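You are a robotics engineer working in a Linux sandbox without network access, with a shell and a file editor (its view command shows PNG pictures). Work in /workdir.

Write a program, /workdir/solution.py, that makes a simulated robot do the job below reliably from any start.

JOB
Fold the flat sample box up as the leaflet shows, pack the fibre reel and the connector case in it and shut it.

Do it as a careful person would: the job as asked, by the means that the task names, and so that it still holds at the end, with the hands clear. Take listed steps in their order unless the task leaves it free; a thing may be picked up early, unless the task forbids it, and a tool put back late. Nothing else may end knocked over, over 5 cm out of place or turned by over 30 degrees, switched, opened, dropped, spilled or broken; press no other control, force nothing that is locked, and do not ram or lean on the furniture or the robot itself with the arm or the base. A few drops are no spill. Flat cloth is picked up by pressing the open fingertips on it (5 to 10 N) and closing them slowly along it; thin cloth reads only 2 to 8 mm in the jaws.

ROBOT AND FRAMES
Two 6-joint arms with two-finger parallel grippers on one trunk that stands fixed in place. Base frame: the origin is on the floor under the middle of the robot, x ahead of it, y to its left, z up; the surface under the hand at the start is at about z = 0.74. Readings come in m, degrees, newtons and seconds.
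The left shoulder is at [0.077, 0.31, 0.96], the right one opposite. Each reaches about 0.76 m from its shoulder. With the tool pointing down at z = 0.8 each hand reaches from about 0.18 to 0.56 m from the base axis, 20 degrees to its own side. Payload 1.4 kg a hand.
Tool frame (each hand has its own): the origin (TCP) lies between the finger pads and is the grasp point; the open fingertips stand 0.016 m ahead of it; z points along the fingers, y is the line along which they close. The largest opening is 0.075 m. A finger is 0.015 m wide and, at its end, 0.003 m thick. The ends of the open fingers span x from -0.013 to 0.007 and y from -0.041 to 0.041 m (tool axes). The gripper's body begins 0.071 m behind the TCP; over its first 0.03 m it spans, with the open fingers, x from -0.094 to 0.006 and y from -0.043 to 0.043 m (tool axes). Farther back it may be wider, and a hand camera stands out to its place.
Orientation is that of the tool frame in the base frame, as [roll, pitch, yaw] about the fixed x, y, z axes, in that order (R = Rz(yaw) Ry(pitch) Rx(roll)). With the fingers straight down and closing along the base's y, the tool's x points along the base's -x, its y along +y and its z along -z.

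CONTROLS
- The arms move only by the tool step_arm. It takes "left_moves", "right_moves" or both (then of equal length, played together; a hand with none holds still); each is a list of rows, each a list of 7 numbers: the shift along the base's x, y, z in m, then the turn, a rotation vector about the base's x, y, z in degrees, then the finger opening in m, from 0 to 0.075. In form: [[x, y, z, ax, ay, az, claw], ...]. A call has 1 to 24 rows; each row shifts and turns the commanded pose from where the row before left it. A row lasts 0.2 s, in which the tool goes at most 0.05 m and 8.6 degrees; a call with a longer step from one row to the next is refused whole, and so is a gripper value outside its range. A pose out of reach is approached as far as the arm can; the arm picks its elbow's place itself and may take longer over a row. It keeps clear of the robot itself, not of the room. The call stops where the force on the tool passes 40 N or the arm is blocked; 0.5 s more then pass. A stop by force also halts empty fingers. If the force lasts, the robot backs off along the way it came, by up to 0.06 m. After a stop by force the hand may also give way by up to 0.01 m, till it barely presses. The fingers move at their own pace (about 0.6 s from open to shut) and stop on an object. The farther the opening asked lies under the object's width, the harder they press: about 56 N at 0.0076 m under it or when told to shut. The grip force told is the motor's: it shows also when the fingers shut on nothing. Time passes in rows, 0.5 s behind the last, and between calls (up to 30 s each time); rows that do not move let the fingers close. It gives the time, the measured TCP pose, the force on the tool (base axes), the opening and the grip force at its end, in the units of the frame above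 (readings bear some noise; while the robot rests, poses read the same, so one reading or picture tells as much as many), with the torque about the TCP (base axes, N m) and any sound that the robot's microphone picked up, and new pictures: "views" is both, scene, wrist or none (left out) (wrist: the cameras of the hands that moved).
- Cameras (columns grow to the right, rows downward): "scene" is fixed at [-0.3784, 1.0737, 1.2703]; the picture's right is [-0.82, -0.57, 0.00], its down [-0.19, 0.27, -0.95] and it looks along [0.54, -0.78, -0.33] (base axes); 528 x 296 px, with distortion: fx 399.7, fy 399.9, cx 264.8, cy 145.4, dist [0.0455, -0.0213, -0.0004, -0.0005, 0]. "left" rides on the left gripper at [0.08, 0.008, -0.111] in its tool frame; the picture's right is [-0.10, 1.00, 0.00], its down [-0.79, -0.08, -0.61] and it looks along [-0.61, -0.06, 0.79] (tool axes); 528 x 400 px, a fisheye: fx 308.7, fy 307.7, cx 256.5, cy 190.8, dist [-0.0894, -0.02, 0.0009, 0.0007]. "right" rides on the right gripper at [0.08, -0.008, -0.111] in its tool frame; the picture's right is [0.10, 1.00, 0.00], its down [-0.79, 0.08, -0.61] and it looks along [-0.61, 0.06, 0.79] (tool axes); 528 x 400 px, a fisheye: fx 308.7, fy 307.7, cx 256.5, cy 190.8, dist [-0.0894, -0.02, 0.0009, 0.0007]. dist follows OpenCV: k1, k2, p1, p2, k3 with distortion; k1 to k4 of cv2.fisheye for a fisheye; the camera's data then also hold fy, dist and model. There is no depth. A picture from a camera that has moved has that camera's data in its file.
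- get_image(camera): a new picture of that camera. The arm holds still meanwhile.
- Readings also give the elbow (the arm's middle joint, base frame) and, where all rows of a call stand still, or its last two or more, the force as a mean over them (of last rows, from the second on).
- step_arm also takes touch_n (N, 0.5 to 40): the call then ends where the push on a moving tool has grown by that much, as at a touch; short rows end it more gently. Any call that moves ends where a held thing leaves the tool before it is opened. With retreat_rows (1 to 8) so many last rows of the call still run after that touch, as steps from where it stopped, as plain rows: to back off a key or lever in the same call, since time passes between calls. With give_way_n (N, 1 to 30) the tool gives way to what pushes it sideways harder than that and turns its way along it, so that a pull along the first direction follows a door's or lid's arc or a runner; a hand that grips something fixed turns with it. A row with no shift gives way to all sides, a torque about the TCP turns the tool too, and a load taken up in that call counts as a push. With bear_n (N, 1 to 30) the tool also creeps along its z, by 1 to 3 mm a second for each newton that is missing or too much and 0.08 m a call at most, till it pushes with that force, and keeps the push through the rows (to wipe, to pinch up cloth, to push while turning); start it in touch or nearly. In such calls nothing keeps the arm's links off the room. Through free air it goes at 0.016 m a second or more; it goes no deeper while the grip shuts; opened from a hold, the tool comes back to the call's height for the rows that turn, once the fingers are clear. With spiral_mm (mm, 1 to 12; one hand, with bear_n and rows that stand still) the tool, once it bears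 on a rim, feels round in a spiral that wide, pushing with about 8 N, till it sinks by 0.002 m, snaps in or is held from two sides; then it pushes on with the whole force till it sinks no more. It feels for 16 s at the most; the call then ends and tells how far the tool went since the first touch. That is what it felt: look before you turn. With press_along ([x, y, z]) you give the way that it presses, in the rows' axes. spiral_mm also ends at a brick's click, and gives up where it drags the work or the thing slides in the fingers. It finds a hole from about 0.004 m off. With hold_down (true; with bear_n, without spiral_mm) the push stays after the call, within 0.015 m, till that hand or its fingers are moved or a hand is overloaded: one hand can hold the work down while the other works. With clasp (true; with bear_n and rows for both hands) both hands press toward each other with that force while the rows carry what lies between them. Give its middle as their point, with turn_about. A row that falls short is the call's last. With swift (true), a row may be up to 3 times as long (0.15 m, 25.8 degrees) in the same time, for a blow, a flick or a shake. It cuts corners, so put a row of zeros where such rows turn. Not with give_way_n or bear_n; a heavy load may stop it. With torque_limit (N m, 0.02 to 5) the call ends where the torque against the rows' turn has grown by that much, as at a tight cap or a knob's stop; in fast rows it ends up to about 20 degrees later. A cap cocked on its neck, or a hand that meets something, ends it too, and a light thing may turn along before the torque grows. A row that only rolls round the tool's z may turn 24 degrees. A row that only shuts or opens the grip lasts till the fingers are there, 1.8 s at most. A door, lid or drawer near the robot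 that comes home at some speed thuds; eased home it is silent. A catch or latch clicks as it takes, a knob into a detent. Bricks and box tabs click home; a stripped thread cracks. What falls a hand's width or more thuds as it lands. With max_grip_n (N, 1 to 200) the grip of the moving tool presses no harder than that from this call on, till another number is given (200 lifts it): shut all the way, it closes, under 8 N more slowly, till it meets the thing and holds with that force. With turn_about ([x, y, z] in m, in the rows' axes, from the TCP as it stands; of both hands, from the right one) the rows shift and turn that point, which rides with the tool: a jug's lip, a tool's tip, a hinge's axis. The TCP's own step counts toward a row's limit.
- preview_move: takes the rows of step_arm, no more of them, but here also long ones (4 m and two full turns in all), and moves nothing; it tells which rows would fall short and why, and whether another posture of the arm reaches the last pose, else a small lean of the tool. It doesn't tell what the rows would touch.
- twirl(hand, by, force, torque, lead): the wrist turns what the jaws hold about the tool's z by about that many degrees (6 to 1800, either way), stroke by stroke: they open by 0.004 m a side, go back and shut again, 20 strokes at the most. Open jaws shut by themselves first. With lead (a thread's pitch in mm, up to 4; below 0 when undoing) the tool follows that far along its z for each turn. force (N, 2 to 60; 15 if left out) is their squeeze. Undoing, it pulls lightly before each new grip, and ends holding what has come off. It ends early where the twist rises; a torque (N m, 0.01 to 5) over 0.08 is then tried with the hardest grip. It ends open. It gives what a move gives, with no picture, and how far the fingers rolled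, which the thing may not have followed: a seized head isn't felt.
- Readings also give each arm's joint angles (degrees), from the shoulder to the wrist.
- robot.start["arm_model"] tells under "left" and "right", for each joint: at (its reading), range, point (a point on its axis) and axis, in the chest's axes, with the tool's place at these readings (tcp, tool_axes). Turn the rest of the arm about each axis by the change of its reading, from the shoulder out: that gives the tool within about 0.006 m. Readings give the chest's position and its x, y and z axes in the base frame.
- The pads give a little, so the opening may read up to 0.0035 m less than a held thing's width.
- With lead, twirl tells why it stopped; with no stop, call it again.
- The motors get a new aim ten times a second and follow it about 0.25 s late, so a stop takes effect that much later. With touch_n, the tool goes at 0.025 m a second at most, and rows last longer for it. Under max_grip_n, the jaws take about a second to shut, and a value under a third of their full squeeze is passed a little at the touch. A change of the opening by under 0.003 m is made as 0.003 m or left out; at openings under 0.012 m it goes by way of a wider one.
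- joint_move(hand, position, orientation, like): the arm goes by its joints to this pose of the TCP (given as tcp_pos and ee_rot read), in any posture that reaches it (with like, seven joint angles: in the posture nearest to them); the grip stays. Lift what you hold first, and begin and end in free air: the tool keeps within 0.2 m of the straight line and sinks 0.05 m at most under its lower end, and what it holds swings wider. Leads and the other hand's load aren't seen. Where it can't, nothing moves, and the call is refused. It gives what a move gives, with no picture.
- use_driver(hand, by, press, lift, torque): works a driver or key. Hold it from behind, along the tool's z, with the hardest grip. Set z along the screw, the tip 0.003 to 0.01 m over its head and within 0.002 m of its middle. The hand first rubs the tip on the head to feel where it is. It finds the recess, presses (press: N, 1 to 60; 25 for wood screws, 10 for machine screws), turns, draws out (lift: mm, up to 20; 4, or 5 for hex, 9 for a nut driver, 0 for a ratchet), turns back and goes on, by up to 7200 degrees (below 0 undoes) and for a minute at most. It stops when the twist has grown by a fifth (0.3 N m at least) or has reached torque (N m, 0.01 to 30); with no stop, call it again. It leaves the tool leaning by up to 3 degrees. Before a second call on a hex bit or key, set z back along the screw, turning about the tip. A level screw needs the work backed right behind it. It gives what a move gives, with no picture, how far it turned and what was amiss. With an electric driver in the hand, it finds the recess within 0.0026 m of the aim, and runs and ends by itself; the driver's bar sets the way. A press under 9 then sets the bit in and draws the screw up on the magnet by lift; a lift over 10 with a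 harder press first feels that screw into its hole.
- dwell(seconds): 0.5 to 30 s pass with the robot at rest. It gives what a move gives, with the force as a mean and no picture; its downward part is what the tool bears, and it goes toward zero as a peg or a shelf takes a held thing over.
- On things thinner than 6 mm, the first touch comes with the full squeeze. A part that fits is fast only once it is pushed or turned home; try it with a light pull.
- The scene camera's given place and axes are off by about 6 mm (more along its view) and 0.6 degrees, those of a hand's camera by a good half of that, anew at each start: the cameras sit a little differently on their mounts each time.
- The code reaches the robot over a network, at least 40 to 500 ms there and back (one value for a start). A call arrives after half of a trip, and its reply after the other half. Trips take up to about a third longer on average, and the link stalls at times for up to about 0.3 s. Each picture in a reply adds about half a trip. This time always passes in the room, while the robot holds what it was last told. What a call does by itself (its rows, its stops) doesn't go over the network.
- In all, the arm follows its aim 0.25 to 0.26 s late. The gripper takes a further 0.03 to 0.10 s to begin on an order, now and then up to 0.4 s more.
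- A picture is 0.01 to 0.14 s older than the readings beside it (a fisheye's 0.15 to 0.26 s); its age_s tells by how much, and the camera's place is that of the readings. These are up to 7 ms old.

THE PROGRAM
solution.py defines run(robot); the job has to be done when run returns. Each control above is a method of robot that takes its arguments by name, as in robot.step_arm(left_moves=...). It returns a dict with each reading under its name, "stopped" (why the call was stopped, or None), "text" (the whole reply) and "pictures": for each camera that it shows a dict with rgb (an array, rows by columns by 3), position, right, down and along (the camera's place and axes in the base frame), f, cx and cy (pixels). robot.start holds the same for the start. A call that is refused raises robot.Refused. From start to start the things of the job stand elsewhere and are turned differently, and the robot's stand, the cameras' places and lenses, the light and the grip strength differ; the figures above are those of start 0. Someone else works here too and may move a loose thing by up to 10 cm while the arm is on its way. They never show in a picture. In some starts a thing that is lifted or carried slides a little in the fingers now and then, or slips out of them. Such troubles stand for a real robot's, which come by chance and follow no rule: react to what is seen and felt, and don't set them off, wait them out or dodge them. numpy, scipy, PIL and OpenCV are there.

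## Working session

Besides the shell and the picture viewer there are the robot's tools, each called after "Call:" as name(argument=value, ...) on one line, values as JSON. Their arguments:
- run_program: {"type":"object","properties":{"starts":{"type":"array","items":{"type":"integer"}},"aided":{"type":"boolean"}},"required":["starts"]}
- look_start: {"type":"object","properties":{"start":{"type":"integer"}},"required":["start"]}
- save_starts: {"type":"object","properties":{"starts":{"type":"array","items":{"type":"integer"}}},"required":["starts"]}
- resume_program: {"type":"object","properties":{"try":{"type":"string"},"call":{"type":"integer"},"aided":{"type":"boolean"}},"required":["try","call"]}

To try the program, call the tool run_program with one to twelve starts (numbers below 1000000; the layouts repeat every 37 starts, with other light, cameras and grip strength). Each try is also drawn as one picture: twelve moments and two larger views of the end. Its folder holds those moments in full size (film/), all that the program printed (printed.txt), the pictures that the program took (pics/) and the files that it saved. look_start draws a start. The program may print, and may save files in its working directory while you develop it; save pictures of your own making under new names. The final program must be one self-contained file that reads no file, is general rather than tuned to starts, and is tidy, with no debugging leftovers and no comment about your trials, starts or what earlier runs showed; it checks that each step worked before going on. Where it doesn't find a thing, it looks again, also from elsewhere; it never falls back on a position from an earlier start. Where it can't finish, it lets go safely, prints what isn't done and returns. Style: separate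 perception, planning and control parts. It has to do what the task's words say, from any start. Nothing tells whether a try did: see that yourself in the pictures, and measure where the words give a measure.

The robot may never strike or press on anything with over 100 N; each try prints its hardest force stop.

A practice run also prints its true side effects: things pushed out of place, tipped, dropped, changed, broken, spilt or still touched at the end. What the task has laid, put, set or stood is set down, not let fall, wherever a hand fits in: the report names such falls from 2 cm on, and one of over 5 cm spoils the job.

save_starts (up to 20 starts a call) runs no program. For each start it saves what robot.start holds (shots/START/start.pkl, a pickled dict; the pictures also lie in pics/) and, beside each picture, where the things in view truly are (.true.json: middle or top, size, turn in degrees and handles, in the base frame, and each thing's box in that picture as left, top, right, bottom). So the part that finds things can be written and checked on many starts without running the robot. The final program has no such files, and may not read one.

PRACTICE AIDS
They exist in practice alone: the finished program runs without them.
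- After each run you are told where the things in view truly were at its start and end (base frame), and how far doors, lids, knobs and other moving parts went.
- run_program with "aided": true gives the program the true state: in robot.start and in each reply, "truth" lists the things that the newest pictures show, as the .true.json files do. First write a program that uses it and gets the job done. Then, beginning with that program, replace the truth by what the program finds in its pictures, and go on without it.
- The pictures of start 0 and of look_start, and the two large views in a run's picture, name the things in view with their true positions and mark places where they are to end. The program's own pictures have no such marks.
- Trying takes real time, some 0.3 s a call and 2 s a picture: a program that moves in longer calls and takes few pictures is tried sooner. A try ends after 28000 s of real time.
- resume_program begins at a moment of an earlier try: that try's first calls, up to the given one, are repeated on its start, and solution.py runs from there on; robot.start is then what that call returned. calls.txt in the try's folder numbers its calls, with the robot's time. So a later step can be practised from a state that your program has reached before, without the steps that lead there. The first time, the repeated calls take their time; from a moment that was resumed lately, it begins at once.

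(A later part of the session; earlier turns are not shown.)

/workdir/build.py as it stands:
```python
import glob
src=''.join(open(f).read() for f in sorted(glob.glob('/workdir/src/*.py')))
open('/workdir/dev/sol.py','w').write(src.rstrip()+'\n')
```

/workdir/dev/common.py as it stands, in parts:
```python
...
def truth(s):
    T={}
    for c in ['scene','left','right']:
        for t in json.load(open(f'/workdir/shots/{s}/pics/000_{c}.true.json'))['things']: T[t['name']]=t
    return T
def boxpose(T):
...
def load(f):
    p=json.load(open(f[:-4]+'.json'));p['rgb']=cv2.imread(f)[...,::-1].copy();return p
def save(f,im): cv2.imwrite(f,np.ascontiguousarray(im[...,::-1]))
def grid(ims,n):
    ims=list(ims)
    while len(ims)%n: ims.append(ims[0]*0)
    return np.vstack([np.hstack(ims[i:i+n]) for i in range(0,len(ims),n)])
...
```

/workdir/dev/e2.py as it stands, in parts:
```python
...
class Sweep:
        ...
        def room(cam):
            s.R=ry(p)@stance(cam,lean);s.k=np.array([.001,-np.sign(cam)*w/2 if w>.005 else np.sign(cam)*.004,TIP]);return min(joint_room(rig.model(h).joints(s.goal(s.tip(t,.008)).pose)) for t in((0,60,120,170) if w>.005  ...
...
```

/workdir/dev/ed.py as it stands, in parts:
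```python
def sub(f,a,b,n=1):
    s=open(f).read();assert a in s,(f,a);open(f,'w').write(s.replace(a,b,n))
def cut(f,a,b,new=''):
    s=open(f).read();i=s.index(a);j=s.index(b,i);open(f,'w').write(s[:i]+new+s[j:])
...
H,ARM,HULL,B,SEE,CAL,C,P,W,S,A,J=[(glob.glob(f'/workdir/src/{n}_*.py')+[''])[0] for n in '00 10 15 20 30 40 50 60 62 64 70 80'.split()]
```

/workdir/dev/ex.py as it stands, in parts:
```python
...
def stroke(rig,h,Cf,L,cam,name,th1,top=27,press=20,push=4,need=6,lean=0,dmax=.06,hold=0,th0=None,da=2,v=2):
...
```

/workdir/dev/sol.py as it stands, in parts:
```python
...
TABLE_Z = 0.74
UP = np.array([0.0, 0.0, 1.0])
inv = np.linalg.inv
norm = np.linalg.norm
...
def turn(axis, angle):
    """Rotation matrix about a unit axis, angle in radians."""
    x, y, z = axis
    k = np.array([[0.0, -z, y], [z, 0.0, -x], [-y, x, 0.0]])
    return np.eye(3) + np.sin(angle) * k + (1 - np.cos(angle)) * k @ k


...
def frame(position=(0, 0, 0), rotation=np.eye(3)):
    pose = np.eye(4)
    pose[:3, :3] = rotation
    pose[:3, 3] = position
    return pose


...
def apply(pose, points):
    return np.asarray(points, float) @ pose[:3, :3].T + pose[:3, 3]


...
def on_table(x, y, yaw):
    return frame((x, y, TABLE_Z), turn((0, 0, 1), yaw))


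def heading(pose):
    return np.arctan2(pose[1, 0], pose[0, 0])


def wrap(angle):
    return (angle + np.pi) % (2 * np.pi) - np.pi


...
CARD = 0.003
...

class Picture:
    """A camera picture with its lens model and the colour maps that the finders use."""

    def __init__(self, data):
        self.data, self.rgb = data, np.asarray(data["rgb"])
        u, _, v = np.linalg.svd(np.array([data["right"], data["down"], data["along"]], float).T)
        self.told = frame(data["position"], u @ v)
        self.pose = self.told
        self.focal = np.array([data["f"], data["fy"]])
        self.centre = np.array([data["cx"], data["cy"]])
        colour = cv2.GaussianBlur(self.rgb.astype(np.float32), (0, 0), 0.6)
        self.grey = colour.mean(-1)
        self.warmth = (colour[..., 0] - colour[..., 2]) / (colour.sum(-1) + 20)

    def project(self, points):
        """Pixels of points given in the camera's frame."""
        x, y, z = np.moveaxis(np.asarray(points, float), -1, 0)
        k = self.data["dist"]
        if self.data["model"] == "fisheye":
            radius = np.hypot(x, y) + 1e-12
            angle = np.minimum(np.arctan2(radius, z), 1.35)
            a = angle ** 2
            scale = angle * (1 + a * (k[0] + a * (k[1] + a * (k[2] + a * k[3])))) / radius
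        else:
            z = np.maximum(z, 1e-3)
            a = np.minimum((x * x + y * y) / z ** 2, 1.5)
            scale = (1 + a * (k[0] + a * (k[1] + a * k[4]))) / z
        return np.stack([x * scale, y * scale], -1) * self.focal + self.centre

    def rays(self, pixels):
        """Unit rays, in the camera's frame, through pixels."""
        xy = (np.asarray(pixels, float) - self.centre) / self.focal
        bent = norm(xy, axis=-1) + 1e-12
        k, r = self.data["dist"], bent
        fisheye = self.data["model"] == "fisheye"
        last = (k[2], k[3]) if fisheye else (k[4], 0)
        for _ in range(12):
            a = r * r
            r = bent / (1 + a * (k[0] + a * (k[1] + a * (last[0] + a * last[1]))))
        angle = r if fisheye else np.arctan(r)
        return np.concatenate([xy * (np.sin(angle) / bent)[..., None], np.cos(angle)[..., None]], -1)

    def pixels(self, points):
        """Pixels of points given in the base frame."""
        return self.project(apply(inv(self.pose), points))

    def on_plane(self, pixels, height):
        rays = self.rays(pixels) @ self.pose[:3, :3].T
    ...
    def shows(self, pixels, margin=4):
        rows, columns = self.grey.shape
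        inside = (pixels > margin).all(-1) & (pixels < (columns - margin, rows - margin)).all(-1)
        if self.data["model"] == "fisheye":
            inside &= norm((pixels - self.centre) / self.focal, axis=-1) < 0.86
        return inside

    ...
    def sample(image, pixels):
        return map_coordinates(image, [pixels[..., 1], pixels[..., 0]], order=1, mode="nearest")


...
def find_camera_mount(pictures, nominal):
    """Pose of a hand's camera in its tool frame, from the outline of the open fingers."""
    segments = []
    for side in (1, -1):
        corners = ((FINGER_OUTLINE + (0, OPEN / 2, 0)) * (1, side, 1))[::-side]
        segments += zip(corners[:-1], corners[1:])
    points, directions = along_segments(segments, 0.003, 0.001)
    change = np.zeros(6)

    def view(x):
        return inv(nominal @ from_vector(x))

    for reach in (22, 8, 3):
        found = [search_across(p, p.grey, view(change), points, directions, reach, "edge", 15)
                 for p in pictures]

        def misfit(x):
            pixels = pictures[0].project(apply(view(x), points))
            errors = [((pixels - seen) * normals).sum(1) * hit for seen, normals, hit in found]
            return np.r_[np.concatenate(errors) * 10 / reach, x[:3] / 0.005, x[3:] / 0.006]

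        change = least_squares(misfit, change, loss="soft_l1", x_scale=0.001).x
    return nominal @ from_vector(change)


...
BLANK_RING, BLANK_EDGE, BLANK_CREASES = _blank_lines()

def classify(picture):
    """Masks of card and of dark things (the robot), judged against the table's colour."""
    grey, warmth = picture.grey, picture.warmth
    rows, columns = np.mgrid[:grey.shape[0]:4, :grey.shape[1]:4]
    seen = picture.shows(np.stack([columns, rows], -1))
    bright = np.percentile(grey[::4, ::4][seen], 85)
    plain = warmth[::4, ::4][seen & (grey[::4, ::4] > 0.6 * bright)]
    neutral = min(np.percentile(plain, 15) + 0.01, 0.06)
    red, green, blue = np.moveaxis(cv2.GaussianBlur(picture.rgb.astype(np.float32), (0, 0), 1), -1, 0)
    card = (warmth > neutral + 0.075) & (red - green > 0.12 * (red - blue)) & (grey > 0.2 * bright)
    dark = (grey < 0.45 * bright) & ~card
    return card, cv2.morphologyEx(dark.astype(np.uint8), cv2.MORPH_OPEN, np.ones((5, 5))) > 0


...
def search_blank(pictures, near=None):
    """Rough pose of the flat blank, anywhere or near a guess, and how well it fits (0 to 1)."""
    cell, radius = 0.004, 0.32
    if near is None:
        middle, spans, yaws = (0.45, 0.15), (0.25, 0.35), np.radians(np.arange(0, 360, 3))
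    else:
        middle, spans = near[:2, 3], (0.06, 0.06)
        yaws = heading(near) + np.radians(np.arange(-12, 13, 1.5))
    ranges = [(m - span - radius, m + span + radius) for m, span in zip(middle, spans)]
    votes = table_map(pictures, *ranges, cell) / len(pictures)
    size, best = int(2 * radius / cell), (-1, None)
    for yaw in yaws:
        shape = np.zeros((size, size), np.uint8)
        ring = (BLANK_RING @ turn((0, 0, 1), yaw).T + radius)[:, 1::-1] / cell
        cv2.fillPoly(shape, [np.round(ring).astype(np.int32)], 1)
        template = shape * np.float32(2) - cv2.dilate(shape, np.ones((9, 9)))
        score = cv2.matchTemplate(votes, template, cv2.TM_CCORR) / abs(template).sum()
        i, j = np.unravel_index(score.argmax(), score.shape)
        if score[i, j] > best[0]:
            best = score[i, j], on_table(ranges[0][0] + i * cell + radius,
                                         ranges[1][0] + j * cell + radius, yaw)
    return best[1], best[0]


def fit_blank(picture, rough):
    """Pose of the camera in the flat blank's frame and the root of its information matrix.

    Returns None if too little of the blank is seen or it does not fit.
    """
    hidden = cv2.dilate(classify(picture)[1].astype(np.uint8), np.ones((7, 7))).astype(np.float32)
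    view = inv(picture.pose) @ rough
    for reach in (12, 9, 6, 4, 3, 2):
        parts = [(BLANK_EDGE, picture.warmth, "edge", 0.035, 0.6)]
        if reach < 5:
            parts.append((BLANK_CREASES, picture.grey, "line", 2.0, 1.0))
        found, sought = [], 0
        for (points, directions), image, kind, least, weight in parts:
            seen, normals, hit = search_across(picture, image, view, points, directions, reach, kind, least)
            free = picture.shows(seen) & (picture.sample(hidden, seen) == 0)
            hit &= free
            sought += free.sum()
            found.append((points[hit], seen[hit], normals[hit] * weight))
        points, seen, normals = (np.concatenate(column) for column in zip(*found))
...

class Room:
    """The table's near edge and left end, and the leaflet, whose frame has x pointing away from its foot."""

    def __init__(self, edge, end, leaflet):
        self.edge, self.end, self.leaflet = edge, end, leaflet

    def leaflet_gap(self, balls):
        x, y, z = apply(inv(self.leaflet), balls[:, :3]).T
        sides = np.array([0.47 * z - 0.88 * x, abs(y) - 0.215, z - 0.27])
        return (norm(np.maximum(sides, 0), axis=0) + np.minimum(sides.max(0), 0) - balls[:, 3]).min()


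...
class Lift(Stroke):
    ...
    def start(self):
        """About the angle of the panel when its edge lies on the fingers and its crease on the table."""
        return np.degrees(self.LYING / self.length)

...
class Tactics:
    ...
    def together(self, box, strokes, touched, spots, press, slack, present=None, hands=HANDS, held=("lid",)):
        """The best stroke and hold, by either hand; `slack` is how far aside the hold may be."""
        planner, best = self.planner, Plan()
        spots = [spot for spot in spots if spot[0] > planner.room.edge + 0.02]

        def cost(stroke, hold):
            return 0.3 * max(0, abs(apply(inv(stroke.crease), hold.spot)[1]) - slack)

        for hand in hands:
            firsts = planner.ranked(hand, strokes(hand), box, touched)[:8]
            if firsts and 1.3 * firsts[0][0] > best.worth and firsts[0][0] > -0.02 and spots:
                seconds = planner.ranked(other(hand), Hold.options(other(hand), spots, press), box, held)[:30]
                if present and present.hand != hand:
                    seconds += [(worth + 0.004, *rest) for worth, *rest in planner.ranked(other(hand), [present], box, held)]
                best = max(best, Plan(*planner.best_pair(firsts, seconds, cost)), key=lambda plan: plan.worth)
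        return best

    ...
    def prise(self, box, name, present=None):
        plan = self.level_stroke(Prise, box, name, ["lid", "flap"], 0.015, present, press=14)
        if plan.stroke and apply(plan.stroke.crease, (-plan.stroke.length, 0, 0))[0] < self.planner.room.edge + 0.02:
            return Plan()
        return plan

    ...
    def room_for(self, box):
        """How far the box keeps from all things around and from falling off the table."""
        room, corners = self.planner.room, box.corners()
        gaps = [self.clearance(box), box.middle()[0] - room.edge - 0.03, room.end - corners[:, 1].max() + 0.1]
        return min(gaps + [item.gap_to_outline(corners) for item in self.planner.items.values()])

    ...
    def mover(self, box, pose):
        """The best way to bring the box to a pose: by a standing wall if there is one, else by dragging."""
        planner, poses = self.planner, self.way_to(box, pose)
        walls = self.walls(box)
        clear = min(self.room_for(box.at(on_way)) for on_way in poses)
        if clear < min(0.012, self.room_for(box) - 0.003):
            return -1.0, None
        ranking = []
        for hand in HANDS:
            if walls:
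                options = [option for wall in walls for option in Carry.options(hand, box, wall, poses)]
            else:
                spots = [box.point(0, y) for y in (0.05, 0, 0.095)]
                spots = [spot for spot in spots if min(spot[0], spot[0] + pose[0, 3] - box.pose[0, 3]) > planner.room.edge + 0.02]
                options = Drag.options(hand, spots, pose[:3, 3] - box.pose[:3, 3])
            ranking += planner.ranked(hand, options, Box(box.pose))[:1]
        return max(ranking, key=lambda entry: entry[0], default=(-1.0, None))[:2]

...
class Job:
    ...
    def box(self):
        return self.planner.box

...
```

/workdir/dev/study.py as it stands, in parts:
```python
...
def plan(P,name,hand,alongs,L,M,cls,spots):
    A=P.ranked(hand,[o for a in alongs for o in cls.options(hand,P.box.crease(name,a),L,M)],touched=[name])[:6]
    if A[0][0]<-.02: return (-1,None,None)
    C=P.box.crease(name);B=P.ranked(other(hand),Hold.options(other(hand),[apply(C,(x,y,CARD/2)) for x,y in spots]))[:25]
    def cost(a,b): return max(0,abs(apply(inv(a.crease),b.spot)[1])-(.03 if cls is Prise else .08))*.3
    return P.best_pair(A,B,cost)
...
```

View /tmp/v.png

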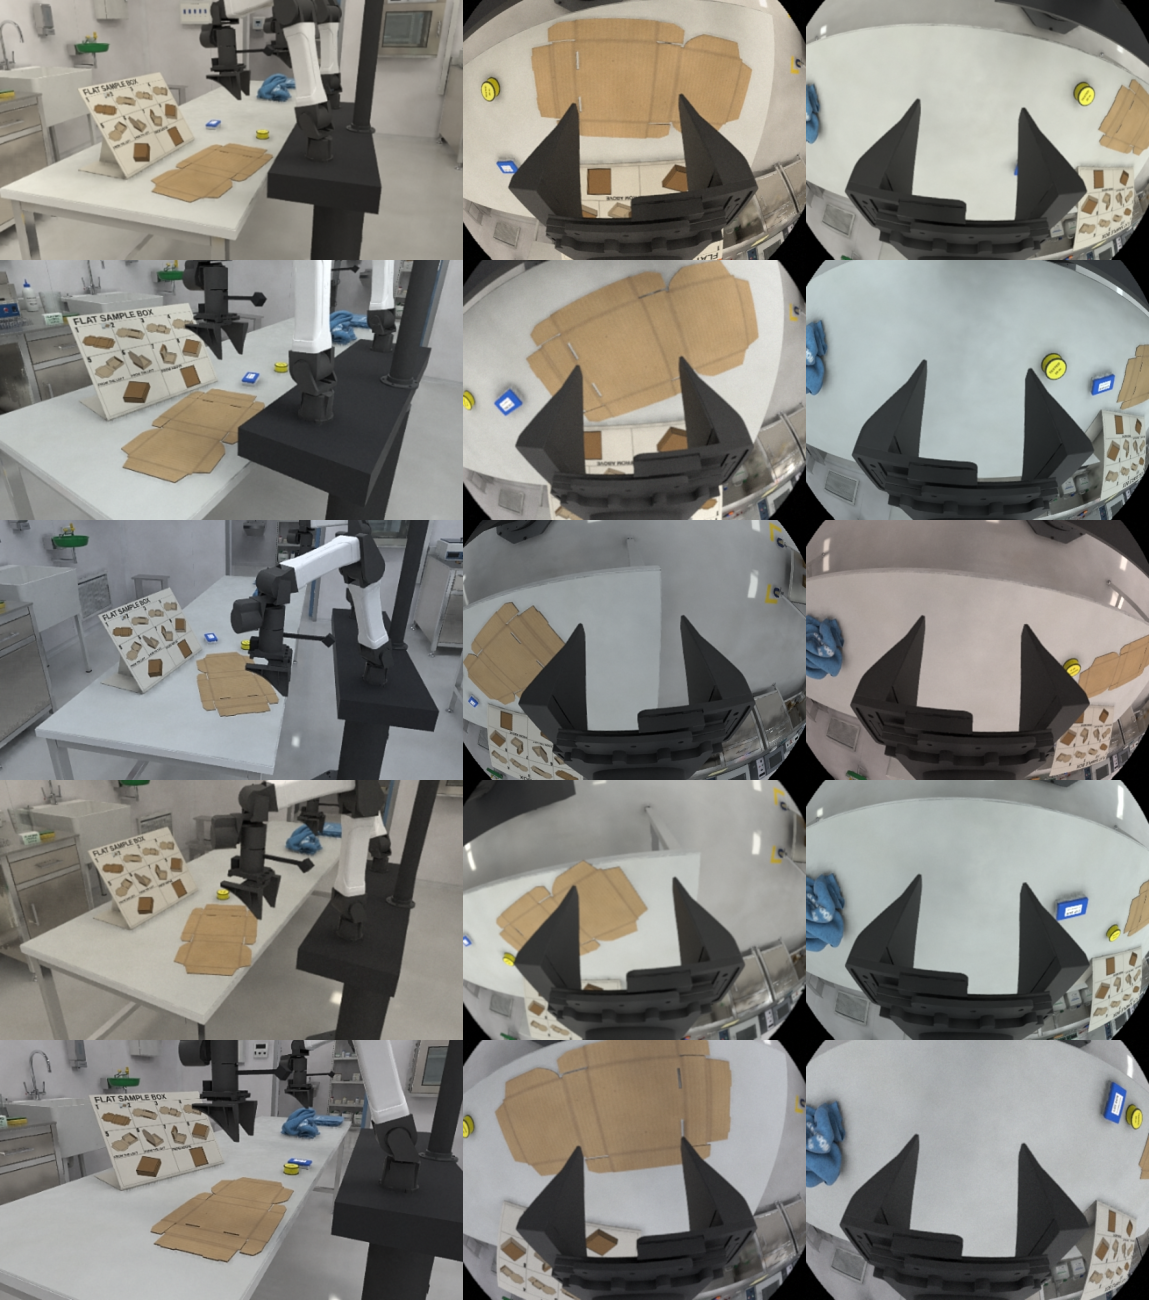

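```bash
cd /workdir/dev; cat > /tmp/a.py <<'EOF'
import sys; sys.path.insert(0,'/workdir/dev')
from sol import *
import common,pickle
np.set_printoptions(suppress=True,linewidth=200,precision=3)
L={}
for s in range(37):
    T=common.truth(s)
    if 'leaflet' in T: l=T['leaflet'];L[s]=[*l['centre'],l['yaw'],l['tilt']]
print(len(L),list(L),l,set(k for s in range(37) for k in common.truth(s) if 'sample box' not in k));A=np.array(list(L.values()));print(A.min(0),A.max(0))
EOF
python3 /tmp/a.py
```

```text
1 [0] {'name': 'leaflet', 'centre': [0.651, -0.016, 0.873], 'size': [0.42, 0.193, 0.265], 'yaw': -94.0, 'tilt': 0, 'foot_top_z': [0.74, 1.005], 'box': [218, 213, 497, 442]} {'leaflet', 'fibre reel', 'connector case'}
[  0.651  -0.016   0.873 -94.      0.   ] [  0.651  -0.016   0.873 -94.      0.   ]
```

```bash
cd /workdir/dev; cat > /tmp/a.py <<'EOF'
import sys; sys.path.insert(0,'/workdir/dev')
from sol import *
import common,pickle
ims=[]
for s,(x,y,yaw) in {0:(.651,-.016,-4),1:(.743,.08,-16)}.items():
    P=Picture(pickle.load(open(f'/workdir/shots/{s}/start.pkl','rb'))['pictures']['scene'])
    F=on_table(x,y,np.radians(yaw))@frame((-.0965,0,0))
    u,v=np.meshgrid(np.arange(.25,-.25,-.001),np.arange(.32,-.03,-.001))
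    pts=apply(F,np.stack([v*np.sin(np.radians(27)),u,v*np.cos(np.radians(27))],-1))
    uv=P.pixels(pts).astype(np.float32);im=cv2.remap(P.rgb,uv[...,0],uv[...,1],cv2.INTER_CUBIC)
    m=(cv2.remap(classify(P)[0].astype(np.float32),uv[...,0],uv[...,1],cv2.INTER_LINEAR)>.5).astype(np.uint8)
    n,lab,st,c=cv2.connectedComponentsWithStats(m)
    print([(round(250-c[i,0]),round(320-c[i,1]),st[i,2],st[i,3]) for i in range(1,n) if st[i,4]>150])
    cv2.drawContours(im,cv2.findContours(m,cv2.RETR_LIST,1)[0],-1,(255,0,0),1);ims.append(im)
common.save('/tmp/v.png',common.grid(ims,2))
EOF
python3 /tmp/a.py | sed 's/np.int32//g'
```

```text
[(169, 231, (85), (48)), (-130, 245, (52), (24)), (44, 245, (25), (22)), (-36, 243, (19), (16)), (-169, 233, (22), (20)), (57, 232, (33), (15)), (-141, 160, (84), (59)), (-25, 166, (29), (46)), (158, 156, (79), (44)), (61, 147, (43), (32)), (-44, 137, (34), (26)), (105, 67, (92), (71)), (-97, 63, (66), (69)), (104, -12, (329), (45))]
[(70, 221, (73), (34)), (-28, 220, (75), (35)), (-130, 220, (80), (38)), (167, 211, (85), (45)), (-27, 130, (54), (65)), (-134, 137, (82), (64)), (164, 137, (79), (49)), (58, 126, (27), (30)), (80, 121, (26), (29)), (114, 47, (92), (73)), (-86, 42, (63), (70))]
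```

View /tmp/v.png

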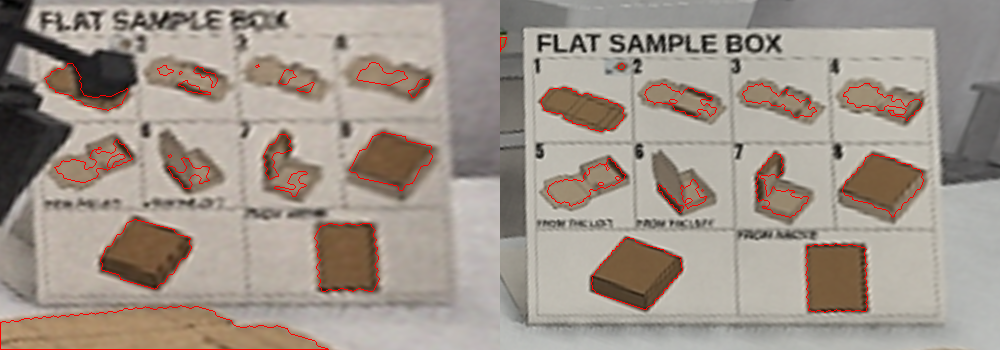

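```bash
cd /workdir/dev; cat ed.py; sed -n 27,51p ../src/15_hull.py; python3 - <<'EOF'
from ed import *
cut(SEE,'class Picture:','    def project(self',
'''class Picture:
    """A camera picture with its lens model and the colour maps that the finders use."""

    def __init__(self, data):
        self.data = {key: data[key] for key in ("model", "dist")}
        u, _, v = np.linalg.svd(np.array([data["right"], data["down"], data["along"]], float).T)
        self.pose = self.told = frame(data["position"], u @ v)
        self.focal = np.array([data["f"], data["fy"]])
        self.centre = np.array([data["cx"], data["cy"]])
        self.rgb = np.asarray(data["rgb"])
        self.hand = self.joints = None
        self.classify()

    def classify(self):
        """Colour maps and masks, judged against the colour of the table."""
        colour = cv2.GaussianBlur(self.rgb.astype(np.float32), (0, 0), 0.6)
        self.grey = colour.mean(-1)
        rows, columns = np.mgrid[:len(colour):4, :colour.shape[1]:4]
        some = colour[::4, ::4][self.shows(np.stack([columns, rows], -1))]
        bright = some[some.mean(1) > 0.7 * np.percentile(some.mean(1), 90)]
        warm = (bright[:, 0] - bright[:, 2]) / bright.sum(1)
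        colour /= np.median(bright[abs(warm - np.percentile(warm, 15)) < 0.015], axis=0)
        self.grey = colour.mean(-1)
        self.warmth = (colour[..., 0] - colour[..., 2]) / (colour.sum(-1) + 0.1)
        red, green, blue = np.moveaxis(cv2.GaussianBlur(colour, (0, 0), 0.8), -1, 0)
        self.yellow = (green - blue > 0.2 * (red + green + blue + 0.1)) & (red - green < 0.3 * (red - blue))
        self.blue = blue - red > 0.17 * (red + green + blue + 0.1)
        self.card = (self.warmth > 0.07) & (red - green > 0.2 * (red - blue)) & (self.grey > 0.13) & ~self.yellow
        dark = (self.grey < 0.45) & ~(self.card | self.blue | self.yellow)
        self.hidden = cv2.morphologyEx(dark.astype(np.uint8), cv2.MORPH_OPEN, np.ones((5, 5)))

    def hide(self, balls):
        """Mark what these balls cover as hidden."""
        local = apply(inv(self.pose), balls[:, :3])
        near = (norm(local, axis=1) > 1.5 * balls[:, 3]) & (local[:, 2] > 0.2 * norm(local, axis=1))
        radii = np.arcsin(balls[near, 3] / norm(local[near], axis=1)) * self.focal[0] * 1.1
        for (column, row), radius in zip(self.project(local[near]), radii):
            cv2.circle(self.hidden, (int(column), int(row)), int(radius + 2), 1, -1)

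''')
cut(SEE,'def classify(picture):','def fit_blank',
'''def plan_view(pictures, mask, middle, span, cell, height):
    """Votes on a square grid over the table: 1 where a mask is set, -1 where anything else is in sight.
    Returns the votes and the place of the first cell."""
    steps = np.arange(-span, span, cell)
    grid = np.stack(np.meshgrid(middle[0] + steps, middle[1] + steps, [height], indexing="ij"), -1)[:, :, 0]
    votes, views = np.zeros((2, *grid.shape[:2]), np.float32)
    for picture in pictures:
        pixels = picture.pixels(grid)
        seen = picture.shows(pixels) * (1 - picture.sample(picture.hidden.astype(np.float32), pixels))
        seen /= norm(grid - picture.pose[:3, 3], axis=-1) ** 2
        votes += seen * (2 * picture.sample(getattr(picture, mask).astype(np.float32), pixels) - 1)
        views += seen
    return votes / (views + 0.1), grid[0, 0, :2]


def match_shape(view, cell, outline, yaws, rim, ignored=None):
    """The pose in which an outline fits a plan view best, and how well (0 to 1)."""
    votes, first = view
    half, best = int((norm(outline, axis=1).max() + rim) / cell) + 1, (None, -1)

    def filled(points, yaw):
        corners = (points @ turn(UP, yaw)[:2, :2].T / cell + half)[:, ::-1]
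        return cv2.fillPoly(np.zeros((2 * half + 1,) * 2, np.uint8), [np.round(16 * corners).astype(np.int32)], 1, shift=4)

    for yaw in yaws:
        shape = filled(outline, yaw)
        around = cv2.dilate(shape, cv2.getStructuringElement(cv2.MORPH_ELLIPSE, (2 * int(rim / cell) + 1,) * 2)) - shape
        if ignored is not None:
            shape -= filled(ignored, yaw)
        template = np.float32(shape / shape.sum() - around / around.sum()) / 2
        score = cv2.matchTemplate(votes, template, cv2.TM_CCORR)
        index = np.unravel_index(score.argmax(), score.shape)
        if score[index] > best[1]:
            best = on_table(*(first + cell * (np.array(index) + half)), yaw), score[index]
    return best


def search_blank(pictures, near=None):
    """Rough pose of the flat blank, anywhere or near a guess, and how well it fits (0 to 1)."""
    if near is None:
        middle, span, yaws = (0.45, 0.15), 0.68, np.radians(np.arange(0, 360, 3))
    else:
        middle, span, yaws = near[:2, 3], 0.41, heading(near) + np.radians(np.arange(-12, 13, 1.5))
    return match_shape(plan_view(pictures, "card", middle, span, 0.004, TABLE_Z + CARD), 0.004, BLANK_RING[:, :2], yaws, 0.035)


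def find_item(item, pictures, anywhere=False):
    """Pose of an item by the colour of its top, near where it was or anywhere; None if it is not seen."""
    if item.name == "reel":
        angles = np.radians(np.arange(0, 360, 10))
        mask, outline, label, yaws = "yellow", 0.0255 * np.c_[np.cos(angles), np.sin(angles)], None, [0]
    else:
        outline = item.size[:2] / 2 * np.array([(1, 1), (-1, 1), (-1, -1), (1, -1)])
        mask, label, yaws = "blue", 0.68 * outline, np.radians(np.arange(0, 180, 6))
    top = item.pose[2, 3] + item.size[2] - 0.002
    middle, span = ((0.45, -0.1), 0.55) if anywhere else (item.pose[:2, 3], 0.19)
    pose, _ = match_shape(plan_view(pictures, mask, middle, span, 0.003, top), 0.003, outline, yaws, 0.018, label)
    yaws = heading(pose) + np.radians(np.arange(-6, 7, 1.5) if len(yaws) > 1 else yaws)
    pose, score = match_shape(plan_view(pictures, mask, pose[:2, 3], 0.068, 0.001, top), 0.001, outline, yaws, 0.008, label)
    return frame((0, 0, item.pose[2, 3] - TABLE_Z)) @ pose if score > 0.5 else None


def find_leaflet(pictures, near=None):
    """Pose of the foot of the leaflet, which leans back and shows ten brown drawings, and how well they fit."""
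    drawings = [(u, v, 0.045) for v in (0.222, 0.14) for u in (-0.15, -0.05, 0.05, 0.15)] + [(u, 0.055, 0.07) for u in (-0.1, 0.1)]
    sheet = np.array([[(u + du * wide, v + dv) for du, dv in ((0, 0), (1, 0.035), (-1, 0.035), (1, -0.035), (-1, -0.035))]
                      for u, v, wide in drawings])
    points = np.stack([0.454 * sheet[..., 1], sheet[..., 0], 0.891 * sheet[..., 1]], -1)
    middle, spans, step = ((0.65, 0.1), (0.17, 0.4), 0.01) if near is None else (near[:2, 3], (0.07, 0.07), 0.005)
    places = np.array(list(product(*(np.arange(m - s, m + s, step) for m, s in zip(middle, spans)), [0])))
    maps = [cv2.GaussianBlur(picture.warmth, (0, 0), 0.008 * picture.focal[0] / norm(picture.pose[:2, 3] - middle))
            for picture in pictures]
    best = (None, -1)
    for yaw in np.radians(np.arange(-36, 37, 4)):
        scores = 0
        for picture, image in zip(pictures, maps):
            pixels = picture.pixels(apply(on_table(0, 0, yaw), points) + places[:, None, None])
            warmth = picture.sample(image, pixels)
            contrast = np.clip(warmth[..., 0] - warmth[..., 1:].mean(-1), 0, 0.2) * (warmth[..., 1:].max(-1) < 0.09)
            scores += np.sqrt(contrast * picture.shows(pixels).all(-1)).mean(-1) / len(pictures)
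        if scores.max() > best[1]:
            best = on_table(*places[scores.argmax(), :2], yaw), scores.max()
    return best


def find_edge(pictures):
    """Pose on the table's near edge, x pointing onto the table: the line along which the brightness changes most."""
    across, along = np.arange(0.08, 0.42, 0.003), np.arange(-0.45, 0.45, 0.015)
    grid = np.stack(np.meshgrid(across, along, [0], indexing="ij"), -1)[:, :, 0]
    best = (None, -1)
    clear = [cv2.erode(1 - np.uint8(p.hidden | p.card | p.blue | p.yellow), np.ones((13, 13))) for p in pictures]
    for yaw in np.radians(np.arange(-20, 20.1, 1)):
        scores = 0
        for picture, free in zip(pictures, clear):
            pixels = picture.pixels(apply(on_table(0, 0, yaw), grid))
            seen = picture.shows(pixels) & (picture.sample(free, pixels) > 0)
            grey = picture.sample(picture.grey, pixels)
            rise = (grey[3:-1] - grey[1:-3]) - (grey[4:] - grey[:-4]) / 4
            scores += abs((np.clip(rise, -0.04, 0.04) * seen[2:-2]).sum(1))
        if scores.max() > best[1]:
            best = on_table(0, 0, yaw) @ frame((across[2 + scores.argmax()], 0, 0)), scores.max()
    return best


''')
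sub(SEE,'hidden = cv2.dilate(classify(picture)[1].astype(np.uint8), np.ones((7, 7))).astype(np.float32)','hidden = cv2.dilate(picture.hidden, np.ones((7, 7))).astype(np.float32)')
sub(SEE,'"edge", 15)','"edge", 0.08)')
sub(SEE,'"line", 2.0, 1.0)','"line", 0.011, 1.0)')
cut(P,'class Room:','    def leaflet_gap',
'''class Room:
    """Frames on the table's near edge and on the leaflet's foot, with x pointing away from the robot."""

    def __init__(self, edge, leaflet):
        self.edge, self.leaflet = edge, leaflet

    def inside(self, point):
        """How far a point lies inside the table's edge."""
        return (point - self.edge[:3, 3]) @ self.edge[:3, 0]

''')
sub(S,'if spot[0] > planner.room.edge + 0.02]','if planner.room.inside(spot) > 0.02]')
sub(S,'apply(plan.stroke.crease, (-plan.stroke.length, 0, 0))[0] < self.planner.room.edge + 0.02','self.planner.room.inside(apply(plan.stroke.crease, (-plan.stroke.length, 0, 0))) < 0.025')
sub(S,'box.middle()[0] - room.edge - 0.03, room.end - corners[:, 1].max() + 0.1]','room.inside(box.middle()) - 0.03]')
sub(S,'if min(spot[0], spot[0] + pose[0, 3] - box.pose[0, 3]) > planner.room.edge + 0.02]','if min(map(planner.room.inside, (spot, spot + pose[:3, 3] - box.pose[:3, 3]))) > 0.02]')
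EOF
cd ..; python3 build.py; cat > /tmp/a.py <<'EOF'
import sys,time; sys.path.insert(0,'/workdir/dev')
from sol import *
import common,pickle
ims=[]
for s in range(37):
    st=pickle.load(open(f'/workdir/shots/{s}/start.pkl','rb'));P={k:Picture(v) for k,v in st['pictures'].items()};T=common.truth(s);t=time.time()
    b,sc=search_blank(list(P.values()));B=common.boxpose(T)
    l,ls=find_leaflet([P['scene']]);e,es=find_edge([P['scene']])
    print(s,f'{1000*norm(b[:2,3]-B[:2,3]):.0f},{np.degrees(wrap(heading(b)-heading(B))):.0f},{sc:.2f} L {l[0,3]:.2f} {l[1,3]:.2f} {np.degrees(heading(l)):.0f} {ls:.2f} E {e[0,3]:.2f} {np.degrees(heading(e)):.0f} {es:.1f} t{time.time()-t:.0f}',end=' |\n'[s%2*2:][:2])
    p=P['scene'];im=p.rgb.copy()
    for pts in(apply(l,[(0,.21,0),(0,-.21,0),(.135,-.21,.265),(.135,.21,.265),(0,.21,0)]),apply(e,[(0,y,0) for y in np.arange(-.5,.6,.1)])): cv2.polylines(im,[p.pixels(pts).astype(np.int32)],0,(255,0,0),1)
    ims.append(cv2.resize(im[20:290,30:430],(200,135),interpolation=cv2.INTER_AREA))
common.save('/tmp/v.png',common.grid(ims[:36],6))
EOF
python3 /tmp/a.py
```

```text
def sub(f,a,b,n=1):
    s=open(f).read();assert a in s,(f,a);open(f,'w').write(s.replace(a,b,n))
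def cut(f,a,b,new=''):
    s=open(f).read();i=s.index(a);j=s.index(b,i);open(f,'w').write(s[:i]+new+s[j:])
import glob
H,ARM,HULL,B,SEE,CAL,C,P,W,S,A,J=[(glob.glob(f'/workdir/src/{n}_*.py')+[''])[0] for n in '00 10 15 20 30 40 50 60 62 64 70 80'.split()]


def carried(pose, balls):
    return np.c_[apply(pose, balls[:, :3]), balls[:, 3]]


def hull(hand, q, width):
    """Balls (x, y, z, radius) that fill an arm: fingers, camera, palm, then the links."""
    motions = link_motions(q)
    finger = FINGER_BALLS + (0, width / 2, 0, 0)
    tool = np.r_[finger, finger * (1, -1, 1, 1), CAMERA_BALLS, PALM_BALLS]
    balls = np.concatenate([carried(motions[-1] @ TOOL_AT_ZERO, tool)]
                           + [carried(motions[link], own) for link, own in LINK_BALLS.items()])
    return balls if hand == "left" else balls * (1, -1, 1, 1)


def gap_between(a, b):
    return (cdist(a[:, :3], b[:, :3]) - a[:, 3:] - b[:, 3]).min()


def gap_to_block(balls, low, high):
    beyond = np.maximum(low - balls[:, :3], balls[:, :3] - high)
    return (norm(np.maximum(beyond, 0), axis=1) + np.minimum(beyond.max(1), 0) - balls[:, 3]).min()


0 23,5,0.68 L 0.60 -0.03 -8 0.27 E 0.28 17 0.3 t1 |1 34,0,0.78 L 0.64 0.14 -16 0.30 E 0.22 1 1.6 t1
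2 21,2,0.77 L 0.59 0.15 -4 0.29 E 0.23 2 0.6 t1 |3 27,-0,0.87 L 0.57 -0.03 4 0.29 E 0.21 11 0.5 t1
4 19,4,0.84 L 0.76 0.05 -4 0.29 E 0.29 1 0.9 t1 |5 4,-1,0.84 L 0.74 0.20 12 0.30 E 0.30 0 1.5 t1
6 6,-0,0.82 L 0.62 0.13 8 0.29 E 0.17 0 1.3 t1 |7 20,5,0.82 L 0.55 0.24 -8 0.30 E 0.21 6 0.2 t1
8 6,0,0.90 L 0.70 -0.04 12 0.30 E 0.26 0 1.3 t1 |9 11,-3,0.87 L 0.69 -0.03 -8 0.28 E 0.26 0 2.4 t1
10 14,-1,0.77 L 0.72 0.20 0 0.30 E 0.30 2 1.2 t1 |11 5,-2,0.85 L 0.68 0.13 0 0.30 E 0.28 1 1.2 t1
12 12,-5,0.76 L 0.69 0.09 -4 0.29 E 0.27 0 1.3 t1 |13 13,2,0.87 L 0.63 -0.02 4 0.29 E 0.23 3 0.4 t1
14 8,-0,0.87 L 0.77 0.15 -12 0.29 E 0.30 2 1.2 t1 |15 6,-7,0.82 L 0.63 -0.07 8 0.28 E 0.18 0 1.3 t1
16 14,-4,0.82 L 0.66 0.08 0 0.29 E 0.23 0 1.4 t1 |17 3,-0,0.84 L 0.75 0.16 -4 0.31 E 0.28 0 2.3 t1
18 14,4,0.80 L 0.58 0.17 12 0.29 E 0.23 1 0.1 t1 |19 19,3,0.81 L 0.76 0.06 -16 0.29 E 0.33 1 1.6 t1
20 22,-3,0.67 L 0.70 0.18 0 0.29 E 0.27 0 1.4 t1 |21 8,1,0.78 L 0.76 0.21 0 0.30 E 0.32 0 2.1 t1
22 39,-0,0.72 L 0.71 -0.02 8 0.25 E 0.27 0 1.8 t1 |23 10,1,0.86 L 0.59 0.17 8 0.30 E 0.26 6 0.3 t1
24 3,-2,0.76 L 0.61 0.04 4 0.29 E 0.19 2 0.3 t1 |25 29,-1,0.61 L 0.70 0.17 4 0.30 E 0.25 0 0.8 t1
26 4,-3,0.85 L 0.61 0.10 -4 0.29 E 0.18 -16 0.6 t1 |27 13,4,0.62 L 0.69 0.01 -4 0.28 E 0.30 0 1.7 t1
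28 8,-3,0.77 L 0.65 0.06 -12 0.29 E 0.22 -1 1.0 t1 |29 18,2,0.72 L 0.75 0.07 -12 0.29 E 0.32 0 2.4 t1
30 9,1,0.89 L 0.71 0.10 -20 0.29 E 0.27 0 2.0 t1 |31 10,2,0.81 L 0.67 0.00 4 0.29 E 0.23 2 0.5 t1
32 3,-0,0.88 L 0.75 0.04 -8 0.29 E 0.33 0 1.7 t1 |33 9,-1,0.82 L 0.68 0.21 0 0.31 E 0.23 0 2.3 t1
34 11,1,0.84 L 0.72 0.23 -4 0.30 E 0.28 1 1.9 t1 |35 9,3,0.88 L 0.69 0.07 -16 0.28 E 0.26 -2 0.2 t1
36 9,1,0.88 L 0.77 0.13 4 0.28 E 0.33 1 1.8 t1 |
```

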